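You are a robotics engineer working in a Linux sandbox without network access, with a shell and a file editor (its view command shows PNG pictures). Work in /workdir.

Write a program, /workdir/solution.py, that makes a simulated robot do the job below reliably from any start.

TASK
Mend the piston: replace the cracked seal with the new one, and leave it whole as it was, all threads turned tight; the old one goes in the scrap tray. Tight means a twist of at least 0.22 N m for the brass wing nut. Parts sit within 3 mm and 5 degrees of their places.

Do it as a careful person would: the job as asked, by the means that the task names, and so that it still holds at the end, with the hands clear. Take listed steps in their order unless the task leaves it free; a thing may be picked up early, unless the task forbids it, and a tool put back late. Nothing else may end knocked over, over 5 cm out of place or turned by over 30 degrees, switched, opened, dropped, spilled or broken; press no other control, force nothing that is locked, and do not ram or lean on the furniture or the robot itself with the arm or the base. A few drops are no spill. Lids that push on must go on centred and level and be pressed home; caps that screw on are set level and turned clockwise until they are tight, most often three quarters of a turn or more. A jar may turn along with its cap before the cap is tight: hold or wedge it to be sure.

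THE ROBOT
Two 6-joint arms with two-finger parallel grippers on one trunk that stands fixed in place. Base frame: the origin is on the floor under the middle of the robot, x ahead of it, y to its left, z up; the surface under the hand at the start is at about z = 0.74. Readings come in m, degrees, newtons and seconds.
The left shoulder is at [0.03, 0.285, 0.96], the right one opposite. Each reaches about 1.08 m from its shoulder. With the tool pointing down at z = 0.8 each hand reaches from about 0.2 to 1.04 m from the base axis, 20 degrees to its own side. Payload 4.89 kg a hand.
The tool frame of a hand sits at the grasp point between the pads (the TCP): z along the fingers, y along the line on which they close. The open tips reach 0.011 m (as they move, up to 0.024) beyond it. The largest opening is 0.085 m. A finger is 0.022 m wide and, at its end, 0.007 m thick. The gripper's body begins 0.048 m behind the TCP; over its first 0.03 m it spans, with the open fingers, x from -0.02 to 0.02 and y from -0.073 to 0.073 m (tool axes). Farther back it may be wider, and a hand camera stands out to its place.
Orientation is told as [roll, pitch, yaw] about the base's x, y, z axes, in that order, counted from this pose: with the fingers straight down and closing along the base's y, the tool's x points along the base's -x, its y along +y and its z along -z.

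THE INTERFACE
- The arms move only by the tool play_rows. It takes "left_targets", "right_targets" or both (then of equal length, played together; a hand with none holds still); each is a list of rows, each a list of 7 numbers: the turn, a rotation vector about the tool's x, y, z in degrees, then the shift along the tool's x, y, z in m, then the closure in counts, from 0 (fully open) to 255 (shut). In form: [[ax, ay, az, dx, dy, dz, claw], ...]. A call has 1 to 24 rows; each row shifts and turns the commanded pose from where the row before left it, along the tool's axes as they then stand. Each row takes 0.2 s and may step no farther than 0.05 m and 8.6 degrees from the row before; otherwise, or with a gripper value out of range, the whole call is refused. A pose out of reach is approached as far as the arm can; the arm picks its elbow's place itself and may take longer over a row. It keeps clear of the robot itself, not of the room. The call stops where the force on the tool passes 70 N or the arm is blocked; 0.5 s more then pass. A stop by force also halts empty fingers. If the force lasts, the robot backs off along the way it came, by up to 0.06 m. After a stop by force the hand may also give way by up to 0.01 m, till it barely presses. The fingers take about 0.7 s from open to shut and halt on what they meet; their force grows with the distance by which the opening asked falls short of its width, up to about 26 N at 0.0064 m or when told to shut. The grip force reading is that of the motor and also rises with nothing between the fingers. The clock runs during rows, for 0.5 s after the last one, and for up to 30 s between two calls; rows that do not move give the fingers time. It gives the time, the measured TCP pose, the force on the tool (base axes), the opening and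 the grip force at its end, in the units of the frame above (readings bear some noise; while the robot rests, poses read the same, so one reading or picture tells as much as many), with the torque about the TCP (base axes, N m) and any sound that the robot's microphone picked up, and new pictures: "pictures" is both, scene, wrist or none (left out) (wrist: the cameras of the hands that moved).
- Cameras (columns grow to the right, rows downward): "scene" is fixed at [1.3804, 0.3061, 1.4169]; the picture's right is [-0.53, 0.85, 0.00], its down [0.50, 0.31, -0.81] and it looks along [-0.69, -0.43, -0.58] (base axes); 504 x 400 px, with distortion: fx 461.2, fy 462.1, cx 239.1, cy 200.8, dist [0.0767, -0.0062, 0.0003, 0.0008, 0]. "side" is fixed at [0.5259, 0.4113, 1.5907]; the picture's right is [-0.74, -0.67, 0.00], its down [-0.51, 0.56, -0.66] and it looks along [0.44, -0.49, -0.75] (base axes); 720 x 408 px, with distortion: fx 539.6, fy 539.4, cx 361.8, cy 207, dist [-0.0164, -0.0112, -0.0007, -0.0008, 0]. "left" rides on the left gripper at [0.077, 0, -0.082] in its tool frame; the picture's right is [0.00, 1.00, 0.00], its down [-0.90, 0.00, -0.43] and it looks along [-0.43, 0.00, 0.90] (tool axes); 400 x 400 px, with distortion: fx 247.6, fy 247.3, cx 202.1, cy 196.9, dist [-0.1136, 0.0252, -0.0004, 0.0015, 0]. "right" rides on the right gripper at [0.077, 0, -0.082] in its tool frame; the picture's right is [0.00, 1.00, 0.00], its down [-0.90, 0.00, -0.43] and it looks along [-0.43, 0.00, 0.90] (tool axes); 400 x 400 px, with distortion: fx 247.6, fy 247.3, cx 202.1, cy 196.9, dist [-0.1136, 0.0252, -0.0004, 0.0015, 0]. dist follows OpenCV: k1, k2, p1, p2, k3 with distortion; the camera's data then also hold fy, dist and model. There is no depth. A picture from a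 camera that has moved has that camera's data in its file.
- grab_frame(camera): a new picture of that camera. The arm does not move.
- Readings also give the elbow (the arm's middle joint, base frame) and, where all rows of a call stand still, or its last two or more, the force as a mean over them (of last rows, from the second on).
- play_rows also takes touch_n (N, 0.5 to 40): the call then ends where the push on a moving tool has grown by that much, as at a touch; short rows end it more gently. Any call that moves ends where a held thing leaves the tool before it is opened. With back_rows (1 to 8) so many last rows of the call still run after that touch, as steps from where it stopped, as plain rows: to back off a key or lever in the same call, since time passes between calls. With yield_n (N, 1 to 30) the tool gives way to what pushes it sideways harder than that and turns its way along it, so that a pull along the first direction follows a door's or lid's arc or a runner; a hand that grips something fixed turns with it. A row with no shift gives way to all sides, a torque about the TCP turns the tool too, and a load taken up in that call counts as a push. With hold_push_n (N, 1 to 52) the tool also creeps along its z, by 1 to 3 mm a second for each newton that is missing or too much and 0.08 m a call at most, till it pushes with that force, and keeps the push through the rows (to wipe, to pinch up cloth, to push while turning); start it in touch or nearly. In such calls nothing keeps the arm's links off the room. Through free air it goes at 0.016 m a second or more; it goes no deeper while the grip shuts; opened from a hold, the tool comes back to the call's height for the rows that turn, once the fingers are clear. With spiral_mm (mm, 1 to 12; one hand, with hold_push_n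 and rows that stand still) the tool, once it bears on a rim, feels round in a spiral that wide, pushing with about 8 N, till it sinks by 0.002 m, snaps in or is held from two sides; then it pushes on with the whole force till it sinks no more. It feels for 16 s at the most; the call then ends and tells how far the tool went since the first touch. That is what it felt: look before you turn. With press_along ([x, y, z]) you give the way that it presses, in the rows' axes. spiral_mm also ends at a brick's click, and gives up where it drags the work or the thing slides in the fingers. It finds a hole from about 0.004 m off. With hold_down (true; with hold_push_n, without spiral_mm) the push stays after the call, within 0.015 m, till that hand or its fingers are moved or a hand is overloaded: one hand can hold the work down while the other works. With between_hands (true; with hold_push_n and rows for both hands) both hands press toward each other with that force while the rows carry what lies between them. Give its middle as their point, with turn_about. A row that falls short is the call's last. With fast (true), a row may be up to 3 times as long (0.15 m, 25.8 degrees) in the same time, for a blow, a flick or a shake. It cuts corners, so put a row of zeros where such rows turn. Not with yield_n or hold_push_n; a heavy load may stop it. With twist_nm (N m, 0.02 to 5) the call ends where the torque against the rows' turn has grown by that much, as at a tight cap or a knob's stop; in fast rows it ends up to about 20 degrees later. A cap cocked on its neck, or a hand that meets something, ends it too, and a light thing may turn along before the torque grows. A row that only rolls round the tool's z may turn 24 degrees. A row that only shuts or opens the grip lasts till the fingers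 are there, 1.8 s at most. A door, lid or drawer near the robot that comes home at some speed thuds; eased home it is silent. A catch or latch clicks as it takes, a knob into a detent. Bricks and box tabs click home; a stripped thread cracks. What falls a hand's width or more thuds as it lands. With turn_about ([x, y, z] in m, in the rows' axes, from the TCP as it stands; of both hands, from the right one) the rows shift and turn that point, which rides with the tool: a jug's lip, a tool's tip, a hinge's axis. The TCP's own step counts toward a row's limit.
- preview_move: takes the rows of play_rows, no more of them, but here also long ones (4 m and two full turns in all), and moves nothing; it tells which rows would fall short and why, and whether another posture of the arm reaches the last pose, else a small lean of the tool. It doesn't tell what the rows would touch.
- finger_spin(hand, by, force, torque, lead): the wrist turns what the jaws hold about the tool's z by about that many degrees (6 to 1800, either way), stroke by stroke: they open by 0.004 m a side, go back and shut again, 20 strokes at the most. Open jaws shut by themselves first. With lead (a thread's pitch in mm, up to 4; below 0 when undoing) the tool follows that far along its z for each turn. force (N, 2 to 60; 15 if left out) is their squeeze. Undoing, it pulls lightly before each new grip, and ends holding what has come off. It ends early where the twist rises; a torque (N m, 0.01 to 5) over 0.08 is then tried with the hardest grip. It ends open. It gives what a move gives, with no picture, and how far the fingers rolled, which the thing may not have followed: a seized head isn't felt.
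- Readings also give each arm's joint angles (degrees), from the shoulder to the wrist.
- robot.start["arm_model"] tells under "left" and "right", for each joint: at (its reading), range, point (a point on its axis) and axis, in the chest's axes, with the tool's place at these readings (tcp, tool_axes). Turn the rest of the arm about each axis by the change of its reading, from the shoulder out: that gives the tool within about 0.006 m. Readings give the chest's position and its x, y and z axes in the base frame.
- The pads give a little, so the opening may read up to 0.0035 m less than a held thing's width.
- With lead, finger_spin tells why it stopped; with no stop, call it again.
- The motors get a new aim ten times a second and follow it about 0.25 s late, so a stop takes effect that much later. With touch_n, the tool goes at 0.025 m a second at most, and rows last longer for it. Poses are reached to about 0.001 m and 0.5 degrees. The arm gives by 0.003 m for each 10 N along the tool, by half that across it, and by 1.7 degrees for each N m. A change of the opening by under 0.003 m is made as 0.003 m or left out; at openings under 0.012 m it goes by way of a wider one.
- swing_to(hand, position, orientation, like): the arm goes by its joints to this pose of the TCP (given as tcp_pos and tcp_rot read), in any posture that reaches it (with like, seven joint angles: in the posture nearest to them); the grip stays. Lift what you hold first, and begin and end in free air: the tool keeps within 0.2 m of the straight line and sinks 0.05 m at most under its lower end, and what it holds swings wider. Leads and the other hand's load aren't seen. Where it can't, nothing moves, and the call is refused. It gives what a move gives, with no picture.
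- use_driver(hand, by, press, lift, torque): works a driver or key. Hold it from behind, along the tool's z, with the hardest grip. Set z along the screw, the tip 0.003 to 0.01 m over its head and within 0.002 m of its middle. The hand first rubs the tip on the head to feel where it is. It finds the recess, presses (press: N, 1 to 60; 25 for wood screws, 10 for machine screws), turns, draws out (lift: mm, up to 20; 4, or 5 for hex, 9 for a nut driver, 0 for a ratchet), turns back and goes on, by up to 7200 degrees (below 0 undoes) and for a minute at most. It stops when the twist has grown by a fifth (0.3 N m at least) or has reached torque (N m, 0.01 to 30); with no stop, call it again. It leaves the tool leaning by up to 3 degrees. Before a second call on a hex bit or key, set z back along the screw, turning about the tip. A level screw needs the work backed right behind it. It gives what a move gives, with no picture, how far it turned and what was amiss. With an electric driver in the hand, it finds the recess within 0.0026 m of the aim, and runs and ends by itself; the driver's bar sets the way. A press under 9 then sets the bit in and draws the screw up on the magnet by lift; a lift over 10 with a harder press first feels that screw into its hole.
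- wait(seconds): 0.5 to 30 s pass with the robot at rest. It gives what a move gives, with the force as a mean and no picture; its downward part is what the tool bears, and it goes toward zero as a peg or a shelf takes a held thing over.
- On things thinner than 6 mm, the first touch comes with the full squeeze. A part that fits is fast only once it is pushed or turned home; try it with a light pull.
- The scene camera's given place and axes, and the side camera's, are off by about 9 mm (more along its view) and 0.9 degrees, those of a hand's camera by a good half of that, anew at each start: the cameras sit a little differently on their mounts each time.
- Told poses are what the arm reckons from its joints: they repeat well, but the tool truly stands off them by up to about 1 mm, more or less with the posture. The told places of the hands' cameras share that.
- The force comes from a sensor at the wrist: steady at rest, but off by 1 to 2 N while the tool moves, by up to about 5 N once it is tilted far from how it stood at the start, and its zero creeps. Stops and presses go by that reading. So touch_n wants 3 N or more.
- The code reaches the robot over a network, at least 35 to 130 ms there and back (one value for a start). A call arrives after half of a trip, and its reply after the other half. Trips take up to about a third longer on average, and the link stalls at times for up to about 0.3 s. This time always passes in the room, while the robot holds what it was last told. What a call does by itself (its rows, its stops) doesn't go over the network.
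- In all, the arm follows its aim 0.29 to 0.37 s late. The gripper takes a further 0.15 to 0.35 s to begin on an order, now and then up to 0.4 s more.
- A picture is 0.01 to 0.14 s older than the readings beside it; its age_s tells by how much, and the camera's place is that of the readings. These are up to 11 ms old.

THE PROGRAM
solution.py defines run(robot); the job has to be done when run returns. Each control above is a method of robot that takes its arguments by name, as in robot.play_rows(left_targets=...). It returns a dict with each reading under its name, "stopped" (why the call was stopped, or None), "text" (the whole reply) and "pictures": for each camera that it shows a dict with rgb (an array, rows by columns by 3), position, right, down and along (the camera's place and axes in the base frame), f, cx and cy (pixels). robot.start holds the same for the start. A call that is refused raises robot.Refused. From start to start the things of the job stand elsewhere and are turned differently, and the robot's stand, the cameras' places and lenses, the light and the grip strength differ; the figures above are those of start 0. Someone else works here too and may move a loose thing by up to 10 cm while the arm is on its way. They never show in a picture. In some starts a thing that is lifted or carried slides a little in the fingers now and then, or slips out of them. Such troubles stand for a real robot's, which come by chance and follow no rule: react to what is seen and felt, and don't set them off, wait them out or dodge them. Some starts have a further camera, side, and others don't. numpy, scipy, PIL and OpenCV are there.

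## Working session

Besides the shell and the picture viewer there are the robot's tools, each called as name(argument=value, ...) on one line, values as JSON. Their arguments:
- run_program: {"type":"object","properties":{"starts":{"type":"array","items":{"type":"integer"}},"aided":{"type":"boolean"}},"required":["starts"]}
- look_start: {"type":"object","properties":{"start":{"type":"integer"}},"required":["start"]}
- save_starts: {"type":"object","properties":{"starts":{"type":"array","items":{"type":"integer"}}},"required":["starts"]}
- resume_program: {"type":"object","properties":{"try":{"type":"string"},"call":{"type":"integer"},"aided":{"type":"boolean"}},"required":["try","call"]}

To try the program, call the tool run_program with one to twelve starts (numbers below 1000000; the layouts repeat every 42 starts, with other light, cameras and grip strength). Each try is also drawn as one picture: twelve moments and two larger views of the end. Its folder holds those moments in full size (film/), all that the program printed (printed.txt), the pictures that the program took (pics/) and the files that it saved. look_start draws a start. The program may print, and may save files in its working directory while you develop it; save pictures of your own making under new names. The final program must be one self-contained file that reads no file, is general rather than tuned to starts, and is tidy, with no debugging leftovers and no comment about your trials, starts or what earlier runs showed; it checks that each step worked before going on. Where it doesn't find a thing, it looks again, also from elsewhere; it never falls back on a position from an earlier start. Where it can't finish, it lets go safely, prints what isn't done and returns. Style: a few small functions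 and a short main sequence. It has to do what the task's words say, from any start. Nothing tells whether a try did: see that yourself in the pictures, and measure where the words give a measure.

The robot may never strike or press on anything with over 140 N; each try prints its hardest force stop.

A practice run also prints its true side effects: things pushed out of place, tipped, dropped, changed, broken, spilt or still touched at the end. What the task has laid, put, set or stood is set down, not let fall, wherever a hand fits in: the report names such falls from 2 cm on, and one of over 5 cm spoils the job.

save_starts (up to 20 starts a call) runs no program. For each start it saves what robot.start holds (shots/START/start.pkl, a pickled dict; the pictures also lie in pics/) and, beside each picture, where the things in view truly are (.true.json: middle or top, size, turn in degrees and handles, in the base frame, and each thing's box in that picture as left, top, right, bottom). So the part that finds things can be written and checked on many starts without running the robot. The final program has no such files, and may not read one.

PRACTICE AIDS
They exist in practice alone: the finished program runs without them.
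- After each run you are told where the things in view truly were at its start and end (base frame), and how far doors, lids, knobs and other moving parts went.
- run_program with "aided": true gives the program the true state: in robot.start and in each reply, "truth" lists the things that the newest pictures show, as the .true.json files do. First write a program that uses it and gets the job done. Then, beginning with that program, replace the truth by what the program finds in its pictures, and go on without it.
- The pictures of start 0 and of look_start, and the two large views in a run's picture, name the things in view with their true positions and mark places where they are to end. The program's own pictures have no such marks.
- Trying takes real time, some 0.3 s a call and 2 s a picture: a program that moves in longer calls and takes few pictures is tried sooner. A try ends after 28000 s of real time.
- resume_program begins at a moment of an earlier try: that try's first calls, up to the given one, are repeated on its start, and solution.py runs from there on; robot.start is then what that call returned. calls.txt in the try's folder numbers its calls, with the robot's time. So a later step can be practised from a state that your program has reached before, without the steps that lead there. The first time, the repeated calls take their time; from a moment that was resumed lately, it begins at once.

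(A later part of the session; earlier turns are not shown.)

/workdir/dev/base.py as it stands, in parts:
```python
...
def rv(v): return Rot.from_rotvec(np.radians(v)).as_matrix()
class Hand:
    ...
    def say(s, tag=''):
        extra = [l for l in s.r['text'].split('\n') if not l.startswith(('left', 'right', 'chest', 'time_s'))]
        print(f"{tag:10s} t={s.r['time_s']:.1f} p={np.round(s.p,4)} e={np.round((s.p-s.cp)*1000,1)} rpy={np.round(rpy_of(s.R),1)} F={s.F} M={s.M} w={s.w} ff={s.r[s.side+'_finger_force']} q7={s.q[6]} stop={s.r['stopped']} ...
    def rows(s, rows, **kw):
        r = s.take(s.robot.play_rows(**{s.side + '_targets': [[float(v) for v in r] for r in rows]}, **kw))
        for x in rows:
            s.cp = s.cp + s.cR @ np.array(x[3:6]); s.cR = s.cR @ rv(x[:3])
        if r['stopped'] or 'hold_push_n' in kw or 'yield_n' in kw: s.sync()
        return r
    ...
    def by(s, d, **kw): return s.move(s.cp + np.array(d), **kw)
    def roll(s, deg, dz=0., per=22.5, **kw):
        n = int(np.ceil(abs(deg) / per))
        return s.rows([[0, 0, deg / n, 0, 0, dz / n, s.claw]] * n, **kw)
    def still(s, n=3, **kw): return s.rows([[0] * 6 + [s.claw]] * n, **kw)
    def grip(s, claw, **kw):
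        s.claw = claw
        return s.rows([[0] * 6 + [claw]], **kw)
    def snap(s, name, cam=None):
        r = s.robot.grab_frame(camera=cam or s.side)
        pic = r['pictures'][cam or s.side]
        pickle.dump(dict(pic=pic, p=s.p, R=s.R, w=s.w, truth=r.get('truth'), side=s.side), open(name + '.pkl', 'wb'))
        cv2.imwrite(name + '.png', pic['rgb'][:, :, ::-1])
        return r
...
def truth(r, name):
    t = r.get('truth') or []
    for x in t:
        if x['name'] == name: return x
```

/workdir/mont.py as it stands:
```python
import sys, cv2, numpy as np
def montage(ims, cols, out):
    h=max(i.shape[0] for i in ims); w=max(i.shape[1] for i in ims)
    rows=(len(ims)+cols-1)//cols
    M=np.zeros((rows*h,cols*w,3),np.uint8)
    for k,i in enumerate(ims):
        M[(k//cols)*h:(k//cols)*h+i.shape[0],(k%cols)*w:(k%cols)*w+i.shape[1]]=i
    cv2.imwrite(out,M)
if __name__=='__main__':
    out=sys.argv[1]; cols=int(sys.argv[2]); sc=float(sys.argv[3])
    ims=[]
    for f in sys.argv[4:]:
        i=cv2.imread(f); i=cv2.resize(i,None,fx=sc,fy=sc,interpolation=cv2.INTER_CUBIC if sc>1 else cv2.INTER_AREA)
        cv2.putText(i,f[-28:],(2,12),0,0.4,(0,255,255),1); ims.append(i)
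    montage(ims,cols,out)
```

View /workdir/v/a.png

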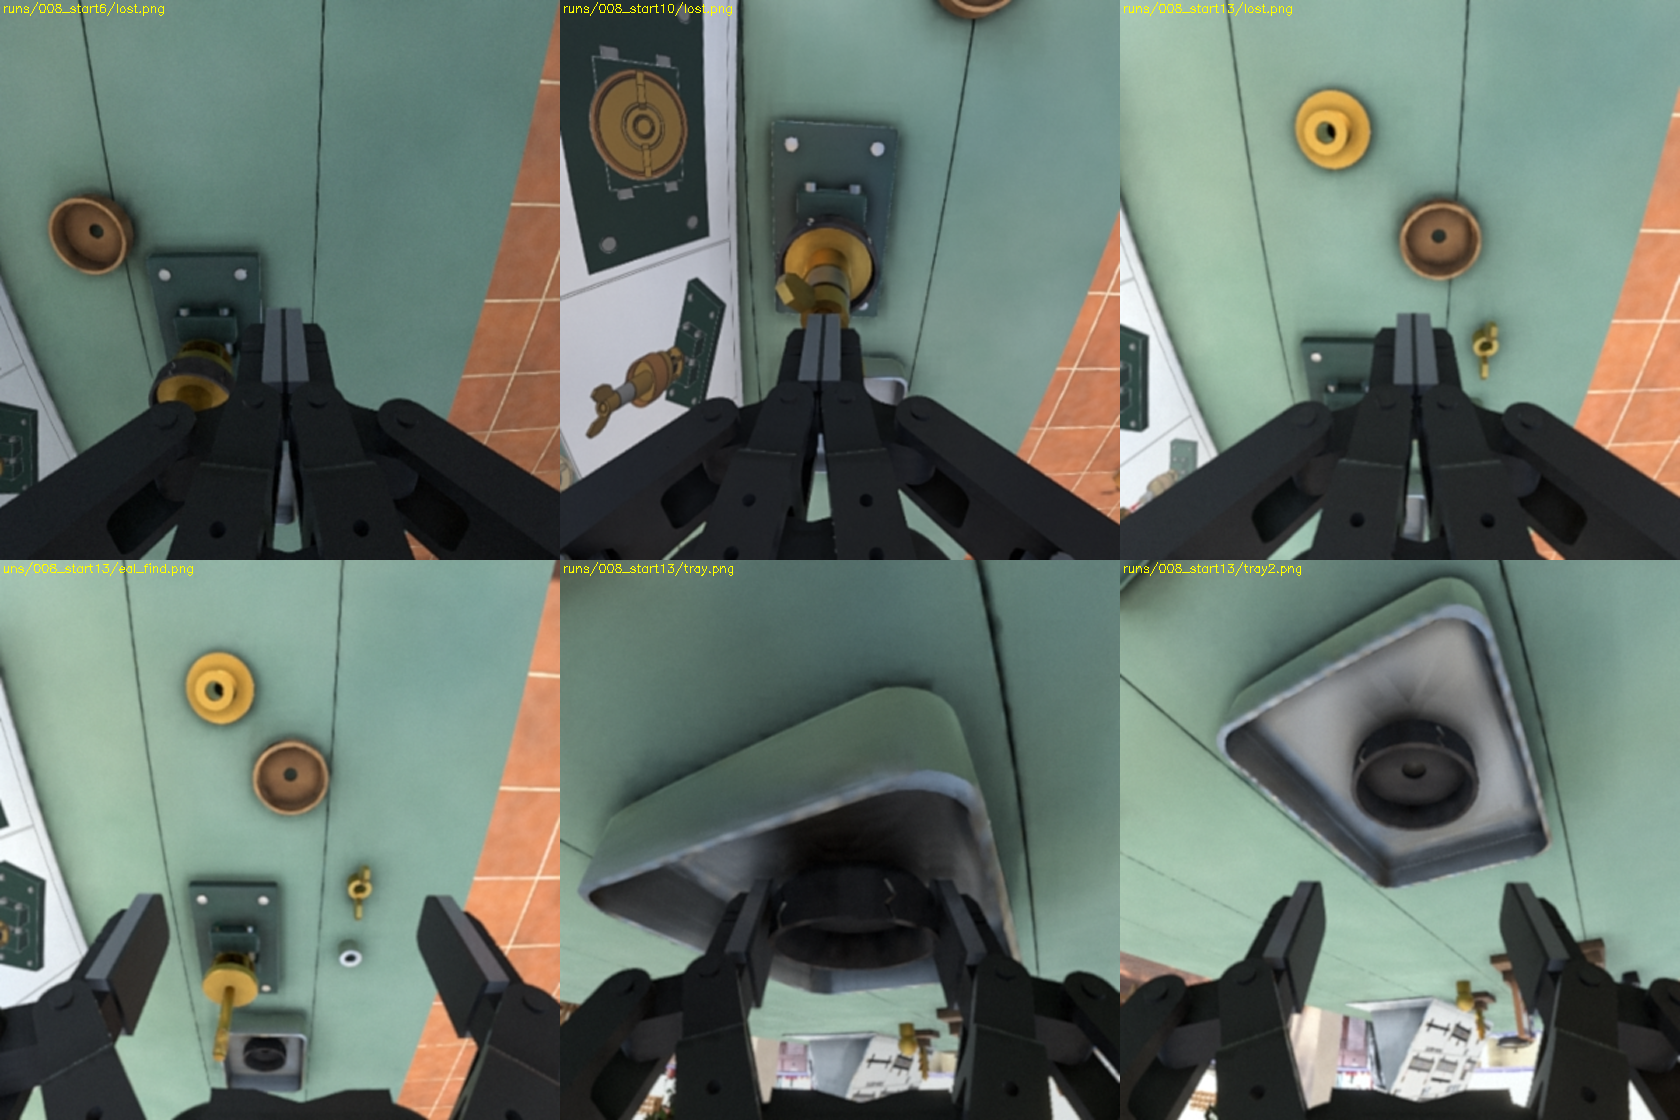

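```bash
cd /workdir && ls -la --time-style=full-iso runs/008_start*/printed.txt runs/008_start*/film.png runs/008_start*/solution.py; tail -12 runs/008_start13/calls.txt; cat > dev/e6.py <<'E'
def run(robot):
    h = Hand(robot, 'left', 255)
    Z = lambda cl: [0] * 6 + [cl]
    h.say('start')
    h.by([0, 0, -0.0015], still=1); h.say('press')
    for k in range(4):
        h.roll(45, 0.75e-3 / 4); h.say('r')
    h.by([0, 0, 0.004], still=1); h.say('pull'); print(truth(h.snap('a'), 'brass wing nut'))
    h.by([0, 0, -0.0025], still=1); h.say('back')
    for k in range(15):
        h.rows([Z(60)] + [[0, 0, -22.5, 0, 0, 0, 60]] * 8 + [Z(255)])
        if k < 9:
            h.roll(180, 0.75e-3)
        else:
            h.roll(180, 0.75e-3, per=7.5, twist_nm=0.12)
        h.say('turn%d' % k)
        if h.r['stopped']: break
    print(truth(h.snap('b'), 'brass wing nut'))
    h.still(); h.say('still')
    for k in range(14):
        h.roll(2); h.say('tight')
        if abs(h.M[2]) > 0.5: break
    print(truth(h.snap('c'), 'brass wing nut'))
    h.grip(60); h.by([0, 0, 0.05]); print(h.snap('d')['truth'])
E
cat dev/base.py dev/e6.py > solution.py
```

```text
-rw-r--r-- 1 agent agent  979989 1970-01-01 00:00:00.000000000 +0000 runs/008_start10/film.png
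-rw-r--r-- 1 agent agent    1283 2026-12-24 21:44:30.254169437 +0000 runs/008_start10/printed.txt
-rw-r--r-- 1 agent agent    6918 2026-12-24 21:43:36.825895741 +0000 runs/008_start10/solution.py
-rw-r--r-- 1 agent agent 1297630 1970-01-01 00:00:00.000000000 +0000 runs/008_start13/film.png
-rw-r--r-- 1 agent agent    2682 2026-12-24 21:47:33.458177165 +0000 runs/008_start13/printed.txt
-rw-r--r-- 1 agent agent    6918 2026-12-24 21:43:36.411489715 +0000 runs/008_start13/solution.py
-rw-r--r-- 1 agent agent 1317074 1970-01-01 00:00:00.000000000 +0000 runs/008_start4/film.png
-rw-r--r-- 1 agent agent    4784 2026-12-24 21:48:58.499473040 +0000 runs/008_start4/printed.txt
-rw-r--r-- 1 agent agent    6918 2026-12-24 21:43:39.211412787 +0000 runs/008_start4/solution.py
-rw-r--r-- 1 agent agent 1212631 1970-01-01 00:00:00.000000000 +0000 runs/008_start6/film.png
-rw-r--r-- 1 agent agent    1312 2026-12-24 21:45:15.426171343 +0000 runs/008_start6/printed.txt
-rw-r--r-- 1 agent agent    6918 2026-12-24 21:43:38.943758226 +0000 runs/008_start6/solution.py
64 158.8 s play_rows
65 160.0 s play_rows
66 160.1 s grab_frame
67 162.0 s play_rows
68 163.7 s play_rows
69 163.8 s grab_frame
70 164.9 s play_rows
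71 166.7 s play_rows
72 172.3 s play_rows
73 174.1 s play_rows
74 175.3 s play_rows
75 175.4 s grab_frame
```

resume_program(try="008_start4", call=114, aided=true)

```text
start 4: the program ran to its end; ended at 353 s after 52 calls; force stops 0; side effects: none; picture: runs/009_start4/film.png
truly, at the start (base frame, m): new seal middle [0.808, 0.087, 0.749], turned 16.0 degrees; brass follower middle [0.78, -0.01, 0.82], turned 180.0 degrees; steel spacer middle [0.78, -0.01, 0.842], turned 180.0 degrees; brass wing nut middle [0.78, -0.01, 0.862], turned 180.0 degrees; cracked seal middle [0.78, -0.01, 0.811], turned 180.0 degrees; scrap top [0.96, 0.01, 0.744], turned 180.0 degrees; piston leaflet middle [0.91, -0.29, 0.873], turned -174.0 degrees
truly, at the end (base frame, m): new seal middle [0.78, -0.01, 0.811], turned 16.0 degrees; brass follower middle [0.78, -0.01, 0.82], turned -180.0 degrees; steel spacer middle [0.781, -0.01, 0.842], turned -180.0 degrees; brass wing nut middle [0.78, -0.01, 0.862], turned -104.0 degrees; cracked seal middle [0.96, 0.011, 0.753], turned -180.0 degrees; scrap top [0.96, 0.01, 0.744], turned 180.0 degrees; scrap tray middle [0.96, 0.01, 0.754], turned 180.0 degrees; piston leaflet middle [0.91, -0.29, 0.873], turned -174.0 degrees
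    t=342.9 p=[ 0.7798 -0.0103  0.8756] e=[0.  0.1 0. ] rpy=[-0.1  0.2 59.1] F=[ 0.3 -0.1  0.6] M=[0.01 0.04 0.32] w=0.0183 ff=41.5 q7=80.7 stop=None 
tight      t=343.9 p=[ 0.7799 -0.0103  0.8756] e=[0.1 0.1 0. ] rpy=[-0.1  0.2 57. ] F=[ 0.2 -0.1  0.5] M=[0.02 0.01 0.32] w=0.0183 ff=42.1 q7=78.6 stop=None 
tight      t=344.9 p=[ 0.7799 -0.0102  0.8756] e=[0.1 0.2 0. ] rpy=[-0.1  0.2 55. ] F=[ 0.  -0.1  0.3] M=[ 0.01 -0.01  0.39] w=0.0183 ff=41.6 q7=76.6 stop=None 
tight      t=345.8 p=[ 0.7799 -0.0102  0.8756] e=[0.1 0.2 0. ] rpy=[-0.1  0.2 53.1] F=[ 0.  -0.1  0.3] M=[0.   0.   0.42] w=0.0183 ff=42.0 q7=74.7 stop=None 
tight      t=346.8 p=[ 0.7799 -0.0102  0.8756] e=[0.1 0.2 0. ] rpy=[-0.1  0.2 51.3] F=[-0.1  0.1  0.6] M=[0.05 0.07 0.46] w=0.0189 ff=41.9 q7=72.9 stop=None 
tight      t=347.7 p=[ 0.78   -0.0101  0.8756] e=[0.2 0.3 0. ] rpy=[-0.1  0.2 49.5] F=[ 0.1 -0.1 -0.2] M=[-0.05 -0.07  0.47] w=0.0189 ff=41.8 q7=71.1 stop=None 
tight      t=348.7 p=[ 0.78   -0.0101  0.8755] e=[ 0.2  0.3 -0.1] rpy=[-0.1  0.2 47. ] F=[ 0.3 -0.2  0.1] M=[0.01 0.02 0.41] w=0.0189 ff=41.9 q7=68.6 stop=None 
tight      t=349.6 p=[ 0.78   -0.0101  0.8755] e=[ 0.2  0.3 -0.1] rpy=[ 0.   0.2 45.1] F=[ 0.  -0.3  0.6] M=[0.06 0.04 0.4 ] w=0.0192 ff=41.5 q7=66.7 stop=None 
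{'name': 'brass wing nut', 'centre': [0.78, -0.01, 0.862], 'size': [0.052, 0.02, 0.025], 'yaw': -104.0, 'tilt': 0, 'foot_top_z': [0.85, 0.875]}
[{'name': 'new seal', 'centre': [0.78, -0.01, 0.811], 'size': [0.054, 0.054, 0.018], 'yaw': 16.0, 'tilt': 0, 'foot_top_z': [0.802, 0.82]}, {'name': 'brass follower', 'centre': [0.78, -0.01, 0.82], 'size': [0.046, 0.046, 0.028], 'yaw': -180.0, 'tilt': 0, 'foot_top_z': [0.806, 0.834]}, {'name': 'steel spacer', 'centre': [0.781, -0.01, 0.842], 'size': [0.021, 0.021, 0.016], 'yaw': -180.0, 'tilt': 0, 'foot_top_z': [0.834, 0.85]}, {'name': 'brass wing nut', 'centre': [0.78, -0.01, 0.862], 'size': [0.052, 0.02, 0.025], 'yaw': -104.0, 'tilt': 0, 'foot_top_z': [0.85, 0.875]}, {'name': 'cracked seal', 'centre': [0.96, 0.011, 0.753], 'size': [0.054, 0.054, 0.018], 'yaw': -180.0, 'tilt': 0, 'foot_top_z': [0.744, 0.762]}, {'name': 'scrap', 'top': [0.96, 0.01, 0.744], 'size': [0.124, 0.094], 'yaw': 180.0}, {'name': 'scrap tray', 'centre': [0.96, 0.01, 0.754], 'size': [0.13, 0.1, 0.028], 'yaw': 180.0, 'tilt': 0, 'foot_top_z': [0.74, 0.768]}, {'name': 'piston leaflet', 'centre': [0.91, -0.29, 0.873], 'size': [0.42, 0.193, 0.265], 'yaw': -174.0, 'tilt': 0, 'foot_top_z': [0.74, 1.005]}]
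```

```bash
cd /workdir; cut -c1-230 runs/009_start4/printed.txt
```

```text
start      t=233.0 p=[ 0.7799 -0.0101  0.8833] e=[0. 0. 0.] rpy=[-0.2 -0.1 90.1] F=[ 0.3 -0.1  1.7] M=[0.01 0.02 0.02] w=0.0195 ff=42.1 q7=111.8 stop=stopped in row 5 (left hand): the force on the tool changed by as much as was as
press      t=234.2 p=[ 0.7799 -0.0101  0.8833] e=[0.  0.  1.5] rpy=[-0.2 -0.1 90.1] F=[0.3 0.  2.8] M=[0.01 0.02 0.02] w=0.0195 ff=42.6 q7=111.8 stop=None 
r          t=235.3 p=[ 0.78   -0.0101  0.8831] e=[ 0.1 -0.   1.5] rpy=[-0.2 -0.1 45.2] F=[ 0.8 -0.2  3.2] M=[0.03 0.07 0.04] w=0.0195 ff=41.9 q7=66.9 stop=None 
r          t=236.5 p=[ 0.78   -0.0101  0.8829] e=[ 0.1 -0.   1.5] rpy=[-0.2 -0.1  0.2] F=[ 0.4 -0.2  3.3] M=[-0.01 -0.01  0.06] w=0.0195 ff=41.8 q7=21.8 stop=None 
r          t=237.6 p=[ 0.7799 -0.01    0.8827] e=[-0.   0.1  1.5] rpy=[  0.   -0.2 -45. ] F=[0.5 0.2 3.3] M=[-0.01  0.03  0.06] w=0.0192 ff=41.7 q7=-23.4 stop=None 
r          t=238.8 p=[ 0.7799 -0.0099  0.8825] e=[-0.   0.2  1.4] rpy=[  0.1  -0.1 -90.1] F=[0.5 0.1 3.2] M=[0.01 0.02 0.05] w=0.0192 ff=41.8 q7=-68.5 stop=None 
pull       t=239.9 p=[ 0.7799 -0.0099  0.8825] e=[-0.   0.2 -2.6] rpy=[  0.1  -0.1 -90. ] F=[ 0.  -0.1 -6.7] M=[ 0.01 -0.12 -0.01] w=0.0192 ff=42.5 q7=-68.4 stop=None 
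{'name': 'brass wing nut', 'centre': [0.78, -0.01, 0.871], 'size': [0.052, 0.02, 0.025], 'yaw': 102.0, 'tilt': 0, 'foot_top_z': [0.858, 0.883]}
back       t=241.2 p=[ 0.7799 -0.0099  0.8825] e=[-0.   0.2 -0.1] rpy=[  0.2  -0.1 -90. ] F=[-0.9  0.2 -0.9] M=[ 0.04 -0.04  0.  ] w=0.0192 ff=41.8 q7=-68.3 stop=None 
turn0      t=248.5 p=[ 0.7798 -0.01    0.882 ] e=[-0.1  0.1  0.2] rpy=[ -0.1  -0.1 -89.9] F=[0.4 0.  0.3] M=[0.01 0.04 0.06] w=0.0183 ff=41.3 q7=-68.3 stop=None 
turn1      t=255.8 p=[ 0.7797 -0.0103  0.8808] e=[-0.2 -0.2 -0.3] rpy=[ -0.1  -0.1 -89.7] F=[ 0.  -0.5  0. ] M=[0.03 0.05 0.06] w=0.0183 ff=41.6 q7=-68.0 stop=None 
turn2      t=262.9 p=[ 0.7801 -0.0101  0.88  ] e=[ 0.2 -0.  -0.3] rpy=[ -0.1  -0.1 -89.7] F=[0.4 0.  0.1] M=[0.   0.01 0.04] w=0.0183 ff=42.6 q7=-68.0 stop=None 
turn3      t=269.9 p=[ 0.7799 -0.0102  0.8792] e=[-0.  -0.1 -0.4] rpy=[  0.1  -0.2 -90. ] F=[ 1.  -0.8  0.4] M=[0.1  0.18 0.05] w=0.0183 ff=42.5 q7=-68.3 stop=None 
turn4      t=277.1 p=[ 0.7799 -0.0101  0.8787] e=[-0.  -0.  -0.1] rpy=[ -0.1  -0.1 -89.8] F=[ 0.1 -0.3  0.3] M=[0.   0.   0.06] w=0.0183 ff=41.6 q7=-68.2 stop=None 
turn5      t=284.1 p=[ 0.78   -0.0101  0.8776] e=[ 0.1 -0.  -0.5] rpy=[  0.   -0.1 -90.1] F=[ 0.8 -0.2  0.1] M=[-0.02  0.05  0.05] w=0.0183 ff=41.8 q7=-68.4 stop=None 
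turn6      t=291.4 p=[ 0.7798 -0.0101  0.8769] e=[-0.1 -0.  -0.4] rpy=[  0.   -0.1 -90.1] F=[ 0.4 -0.3  0.5] M=[0.02 0.01 0.04] w=0.0183 ff=41.6 q7=-68.5 stop=None 
turn7      t=298.9 p=[ 0.78   -0.0098  0.8762] e=[ 0.1  0.3 -0.4] rpy=[  0.   -0.2 -90. ] F=[ 1.3 -0.4  0.3] M=[0.09 0.23 0.06] w=0.0183 ff=41.9 q7=-68.5 stop=None 
turn8      t=306.0 p=[ 0.7798 -0.0099  0.8754] e=[-0.1  0.2 -0.4] rpy=[  0.   -0.1 -90. ] F=[0.4 0.1 0.3] M=[-0.02  0.02  0.05] w=0.0183 ff=41.8 q7=-68.4 stop=None 
turn9      t=317.0 p=[ 0.7798 -0.0103  0.8747] e=[-0.1 -0.2 -0.4] rpy=[ -0.1  -0.1 -89.8] F=[-0.2  0.1 -1.9] M=[ 0.05 -0.04  0.02] w=0.0183 ff=42.2 q7=-68.1 stop=None 
turn10     t=328.1 p=[ 0.7799 -0.01    0.8757] e=[-0.   0.1  1.4] rpy=[  0.    0.1 -90.1] F=[-4.   1.8  1.2] M=[-0.03 -0.04  0.07] w=0.0183 ff=41.6 q7=-68.4 stop=None 
turn11     t=334.8 p=[ 0.7798 -0.0104  0.8756] e=[0. 0. 0.] rpy=[-0.2  0.1 71.9] F=[0.  0.3 0.9] M=[-0.01  0.06 -0.12] w=0.0183 ff=41.7 q7=93.6 stop=stopped in row 4 (left hand): the torque grew by the amount asked; the commanded 
{'name': 'brass wing nut', 'centre': [0.78, -0.01, 0.862], 'size': [0.052, 0.02, 0.025], 'yaw': -85.0, 'tilt': 0, 'foot_top_z': [0.85, 0.875]}
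still      t=336.3 p=[ 0.7798 -0.0104  0.8756] e=[0. 0. 0.] rpy=[-0.2  0.1 72.4] F=[ 0.4 -0.1  0.3] M=[ 0.01  0.06 -0.05] w=0.0183 ff=41.9 q7=94.1 stop=None 
tight      t=337.2 p=[ 0.7798 -0.0104  0.8756] e=[0. 0. 0.] rpy=[-0.2  0.1 70.7] F=[0.4 0.  0.3] M=[0.   0.06 0.15] w=0.0183 ff=42.0 q7=92.4 stop=None 
tight      t=338.2 p=[ 0.7798 -0.0104  0.8756] e=[0. 0. 0.] rpy=[-0.2  0.1 68.8] F=[ 1.  -0.5  0.2] M=[0.03 0.07 0.18] w=0.0183 ff=41.8 q7=90.4 stop=None 
tight      t=339.1 p=[ 0.7798 -0.0104  0.8756] e=[0. 0. 0.] rpy=[-0.1  0.1 66.7] F=[-0.3  0.   0.5] M=[0.02 0.01 0.19] w=0.0183 ff=41.4 q7=88.4 stop=None 
tight      t=340.1 p=[ 0.7798 -0.0104  0.8756] e=[0. 0. 0.] rpy=[-0.1  0.1 64.9] F=[ 0.3 -0.1  0.1] M=[0.01 0.04 0.2 ] w=0.0183 ff=41.8 q7=86.6 stop=None 
tight      t=341.0 p=[ 0.7798 -0.0103  0.8756] e=[0.  0.1 0. ] rpy=[-0.1  0.1 63. ] F=[-0.4  0.3  0.5] M=[-0.02  0.02  0.24] w=0.0183 ff=42.3 q7=84.7 stop=None 
tight      t=342.0 p=[ 0.7798 -0.0103  0.8756] e=[0.  0.1 0. ] rpy=[-0.1  0.2 60.8] F=[0.  0.3 0.8] M=[-0.01  0.07  0.26] w=0.0183 ff=41.8 q7=82.5 stop=None 
tight      t=342.9 p=[ 0.7798 -0.0103  0.8756] e=[0.  0.1 0. ] rpy=[-0.1  0.2 59.1] F=[ 0.3 -0.1  0.6] M=[0.01 0.04 0.32] w=0.0183 ff=41.5 q7=80.7 stop=None 
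tight      t=343.9 p=[ 0.7799 -0.0103  0.8756] e=[0.1 0.1 0. ] rpy=[-0.1  0.2 57. ] F=[ 0.2 -0.1  0.5] M=[0.02 0.01 0.32] w=0.0183 ff=42.1 q7=78.6 stop=None 
tight      t=344.9 p=[ 0.7799 -0.0102  0.8756] e=[0.1 0.2 0. ] rpy=[-0.1  0.2 55. ] F=[ 0.  -0.1  0.3] M=[ 0.01 -0.01  0.39] w=0.0183 ff=41.6 q7=76.6 stop=None 
tight      t=345.8 p=[ 0.7799 -0.0102  0.8756] e=[0.1 0.2 0. ] rpy=[-0.1  0.2 53.1] F=[ 0.  -0.1  0.3] M=[0.   0.   0.42] w=0.0183 ff=42.0 q7=74.7 stop=None 
tight      t=346.8 p=[ 0.7799 -0.0102  0.8756] e=[0.1 0.2 0. ] rpy=[-0.1  0.2 51.3] F=[-0.1  0.1  0.6] M=[0.05 0.07 0.46] w=0.0189 ff=41.9 q7=72.9 stop=None 
tight      t=347.7 p=[ 0.78   -0.0101  0.8756] e=[0.2 0.3 0. ] rpy=[-0.1  0.2 49.5] F=[ 0.1 -0.1 -0.2] M=[-0.05 -0.07  0.47] w=0.0189 ff=41.8 q7=71.1 stop=None 
tight      t=348.7 p=[ 0.78   -0.0101  0.8755] e=[ 0.2  0.3 -0.1] rpy=[-0.1  0.2 47. ] F=[ 0.3 -0.2  0.1] M=[0.01 0.02 0.41] w=0.0189 ff=41.9 q7=68.6 stop=None 
tight      t=349.6 p=[ 0.78   -0.0101  0.8755] e=[ 0.2  0.3 -0.1] rpy=[ 0.   0.2 45.1] F=[ 0.  -0.3  0.6] M=[0.06 0.04 0.4 ] w=0.0192 ff=41.5 q7=66.7 stop=None 
{'name': 'brass wing nut', 'centre': [0.78, -0.01, 0.862], 'size': [0.052, 0.02, 0.025], 'yaw': -104.0, 'tilt': 0, 'foot_top_z': [0.85, 0.875]}
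[{'name': 'new seal', 'centre': [0.78, -0.01, 0.811], 'size': [0.054, 0.054, 0.018], 'yaw': 16.0, 'tilt': 0, 'foot_top_z': [0.802, 0.82]}, {'name': 'brass follower', 'centre': [0.78, -0.01, 0.82], 'size': [0.046, 0.046, 0.028], 'y
```

```bash
cd /workdir && cat > dev/cal0.py <<'E'
import sys; sys.path.insert(0,'dev')
from base import *
from scipy.optimize import least_squares
def load(f): return pickle.load(open(f,'rb'))
def cam(pic, m=np.zeros(6)):
    A=np.stack([pic['right'],pic['down'],pic['along']],1); u,_,vt=np.linalg.svd(A); A=u@vt
    return pic['position']+A@m[:3], A@rv(m[3:])
def proj(pic,P,m=np.zeros(6)):
    o,A=cam(pic,m); X=(np.atleast_2d(P)-o)@A
    K=np.array([[pic['f'],0,pic['cx']],[0,pic['fy'],pic['cy']],[0,0,1]])
    return cv2.projectPoints(X,np.zeros(3),np.zeros(3),K,np.array(pic['dist']))[0][:,0]
def ray(pic,uv,m=np.zeros(6)):
    o,A=cam(pic,m); K=np.array([[pic['f'],0,pic['cx']],[0,pic['fy'],pic['cy']],[0,0,1]])
    x=cv2.undistortPointsIter(np.array(uv,float).reshape(-1,1,2),K,np.array(pic['dist']),None,None,(3,20,1e-8))[:,0]
    return o,np.c_[x,np.ones(len(x))]@A.T
def onz(pic,uv,z,m=np.zeros(6)):
    o,d=ray(pic,uv,m); return o+d*((z-o[2])/d[:,2:3])
def spot(pic,uv,r=9):
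    g=pic['rgb'].astype(float)[:,:,0]; u,v=np.round(uv).astype(int)
    for it in range(2):
        w=g[v-r:v+r+1,u-r:u+r+1]; lo=np.median(w); t=np.clip((w-lo)/(w.max()-lo)*2.5-0.75,0,1)
        yy,xx=np.mgrid[-r:r+1,-r:r+1]; c=np.array([u+(t*xx).sum()/t.sum(),v+(t*yy).sum()/t.sum()]); u,v=np.round(c).astype(int); r=7
    return c,t.sum()
if __name__=='__main__':
    D={n:load(f'runs/004_start2/{n}.pkl') for n in ['a','b','c','d','e','e2','f','g']}
    print(onz(D['c']['pic'],np.array([[241,213],[427,213],[247,294],[418,294]])/1.6,0.75)-[0.78,0.04,0])
    B=lambda x:np.array([[x[0]+sx*x[4],x[1]+sy*x[5],x[2]] for sx in(-1,1) for sy in(-1,1)])
    x=np.array([0.78,0.04,0.75,0,0.053,0.028]); m=np.zeros(6)
    use={'a':[0,1,2,3],'b':[0,1,2],'c':[0,1,2,3],'d':[0,1,2,3],'e':[0,1,2,3],'e2':[0,1,2,3],'f':[0,1],'g':[0,1]}
    for it in range(3):
        obs=[(n,k,spot(D[n]['pic'],proj(D[n]['pic'],B(x)[k],m)[0])[0]) for n in use for k in use[n]]
        f=lambda z:np.concatenate([proj(D[n]['pic'],B(z[:6])[k],z[6:])[0]-uv for n,k,uv in obs]+[[z[3]]])
        s=least_squares(f,np.r_[x,m],loss='soft_l1',x_scale=[1e-3]*9+[1]*3); x,m=s.x[:6],s.x[6:]
        print(x.round(4),m.round(4),np.abs(s.fun).mean())
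    print(s.fun[:-1].reshape(-1,2).round(1).tolist())
    np.save('dev/m2.npy',m)
E
python3 dev/cal0.py
```

```text
[[-0.05122035  0.03100509  0.75      ]
 [ 0.06204363  0.03086637  0.75      ]
 [-0.05175911 -0.0224424   0.75      ]
 [ 0.06151335 -0.02259788  0.75      ]]
[ 0.7798  0.04    0.7534 -0.      0.0571  0.0271] [-0.0052  0.0057 -0.0031 -0.0453  0.109  -0.308 ] 0.19331805862230633
[ 0.7798  0.04    0.7533 -0.      0.0571  0.0271] [-0.005   0.0059 -0.0031  0.0071  0.0529 -0.3131] 0.15727966172736102
[ 0.7798  0.04    0.7533 -0.      0.0571  0.0271] [-0.005   0.0059 -0.0031  0.0071  0.0529 -0.3131] 0.15727966172736102
[[-0.0, -0.2], [0.0, -0.1], [0.1, 0.1], [0.2, 0.1], [0.1, 0.2], [-0.1, -0.1], [-0.1, 0.0], [-0.2, 0.0], [-0.0, -0.0], [-0.3, -0.0], [0.1, -0.4], [-0.0, 0.1], [-0.4, 0.1], [-0.0, 0.4], [-0.3, 0.3], [0.7, 0.1], [-0.0, -0.3], [-0.1, 0.1], [0.3, -0.2], [0.1, -0.1], [0.1, -0.1], [0.0, 0.2], [0.2, -0.1], [0.0, 0.1], [-0.2, -0.3], [0.5, 0.2], [-0.4, -0.2]]
```

```bash
cd /workdir && cat > dev/ov.py <<'E'
import sys; sys.path.insert(0,'dev')
from cal0 import *
sys.path.insert(0,'.')
from mont import montage
m=np.load('dev/m2.npy')
T=np.linspace(0,2*np.pi,36)
def circ(c,r,z): return np.c_[c[0]+r*np.cos(T),c[1]+r*np.sin(T),np.full(len(T),z)]
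def view(f,centre,half,curves,S=640):
    d=load(f); pic=d['pic']; uv=proj(pic,centre,m)[0]; k=S/(2*half)
    M=np.array([[k,0,S/2-k*uv[0]],[0,k,S/2-k*uv[1]]])
    im=cv2.warpAffine(pic['rgb'][:,:,::-1],M,(S,S),flags=cv2.INTER_CUBIC)
    im=(255*(im/255.)**0.7).astype(np.uint8)
    for cu in curves:
        p=proj(pic,cu,m)*k+M[:,2]
        for q in p: cv2.circle(im,tuple(np.round(q).astype(int)),1,(255,0,255),-1)
    return im
def onx(pic,uv,axis,val):
    o,d=ray(pic,uv,m); return o+d*((val-o[axis])/d[:,axis:axis+1])
if __name__=='__main__':
    c=[0.7798,0.04]; R4='runs/004_start2/'; R6='runs/006_start2/'
    wing=np.array([[.009,.001],[.016,.004],[.026,.016],[.024,.023],[.017,.025],[.009,.012]])
    W=[np.c_[c[0]+s*wing[:,0],np.full(6,c[1]),0.85+wing[:,1]] for s in(-1,1)]
    nut=[circ(c,.01,.85),circ(c,.01,.863),circ(c,.006,.863)]
    ims=[view(R4+'e.pkl',[*c,.85],60,nut+W),view(R4+'d.pkl',[*c,.85],60,nut+W),view(R4+'c.pkl',[*c,.86],60,nut+W+[circ(c,.0045,.861)]),
     view(R6+'spacer_on.pkl',[*c,.84],45,[circ(c,.0105,.85),circ(c,.0055,.85),circ(c,.0045,.861),circ(c,.027,.82),circ(c,.023,.811)]),
     view(R6+'follower_put.pkl',[.7806,.16,.755],45,[circ([.7806,.16],.012,.768),circ([.7806,.16],.0055,.768),circ([.7806,.16],.023,.745),circ([.7806,.16],.023,.74)]),
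     view(R4+'g.pkl',[.636,.022,.75],60,[circ([.636,.022],.027,.758),circ([.636,.022],.024,.758),circ([.636,.022],.027,.74),circ([.636,.022],.0055,.744)])]
    montage(ims,3,'v/a.png')
E
python3 dev/ov.py
```

```text
(no output)
```

View /workdir/v/a.png

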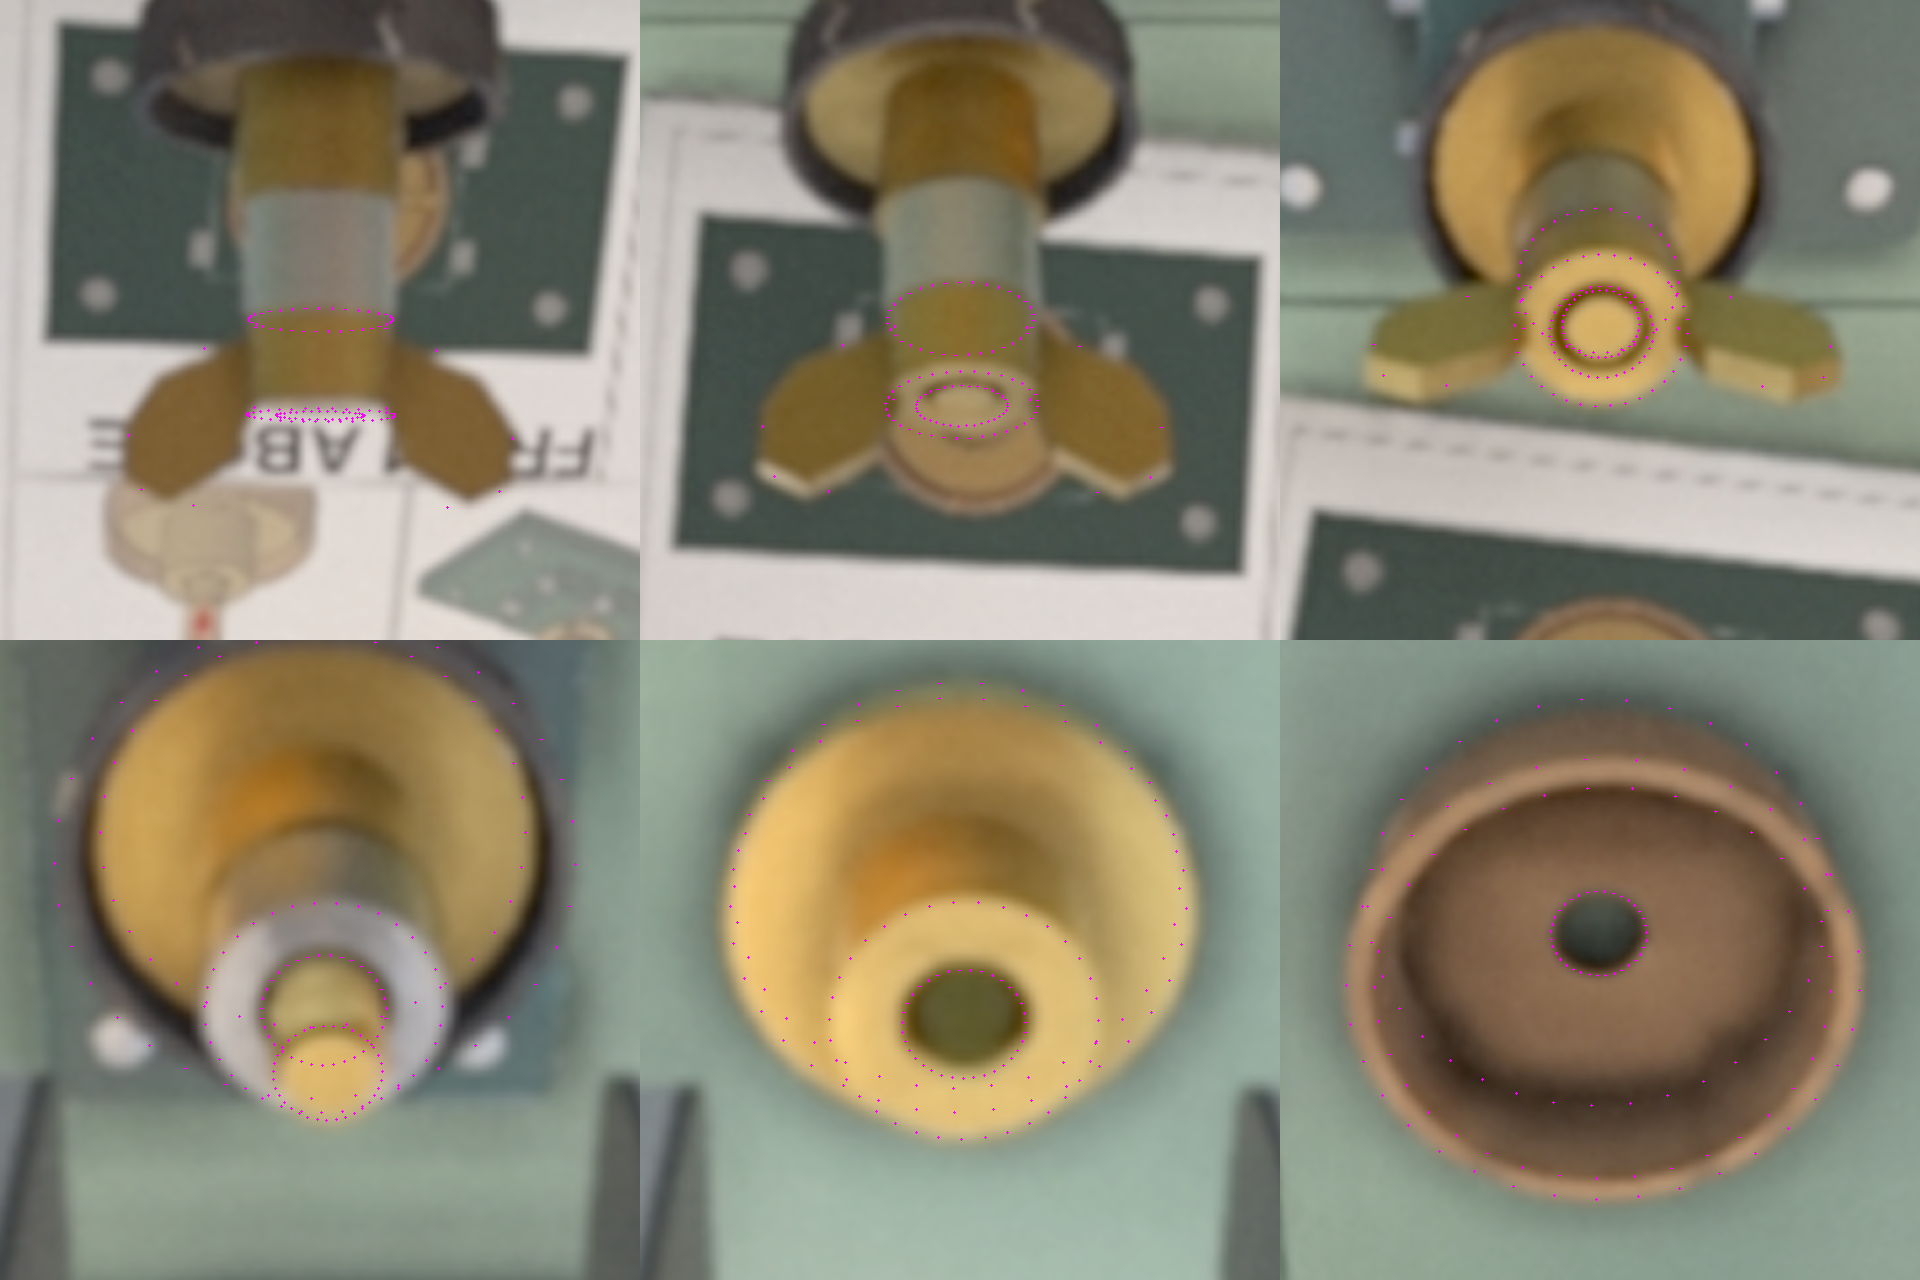

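```bash
cd /workdir && python3 mont.py v/a.png 6 0.83 $(for i in $(seq 0 23); do echo shots/$i/pics/000_right.png; done); python3 mont.py v/b.png 6 0.83 $(for i in $(seq 24 47); do echo shots/$i/pics/000_left.png; done)
```

```text
(no output)
```

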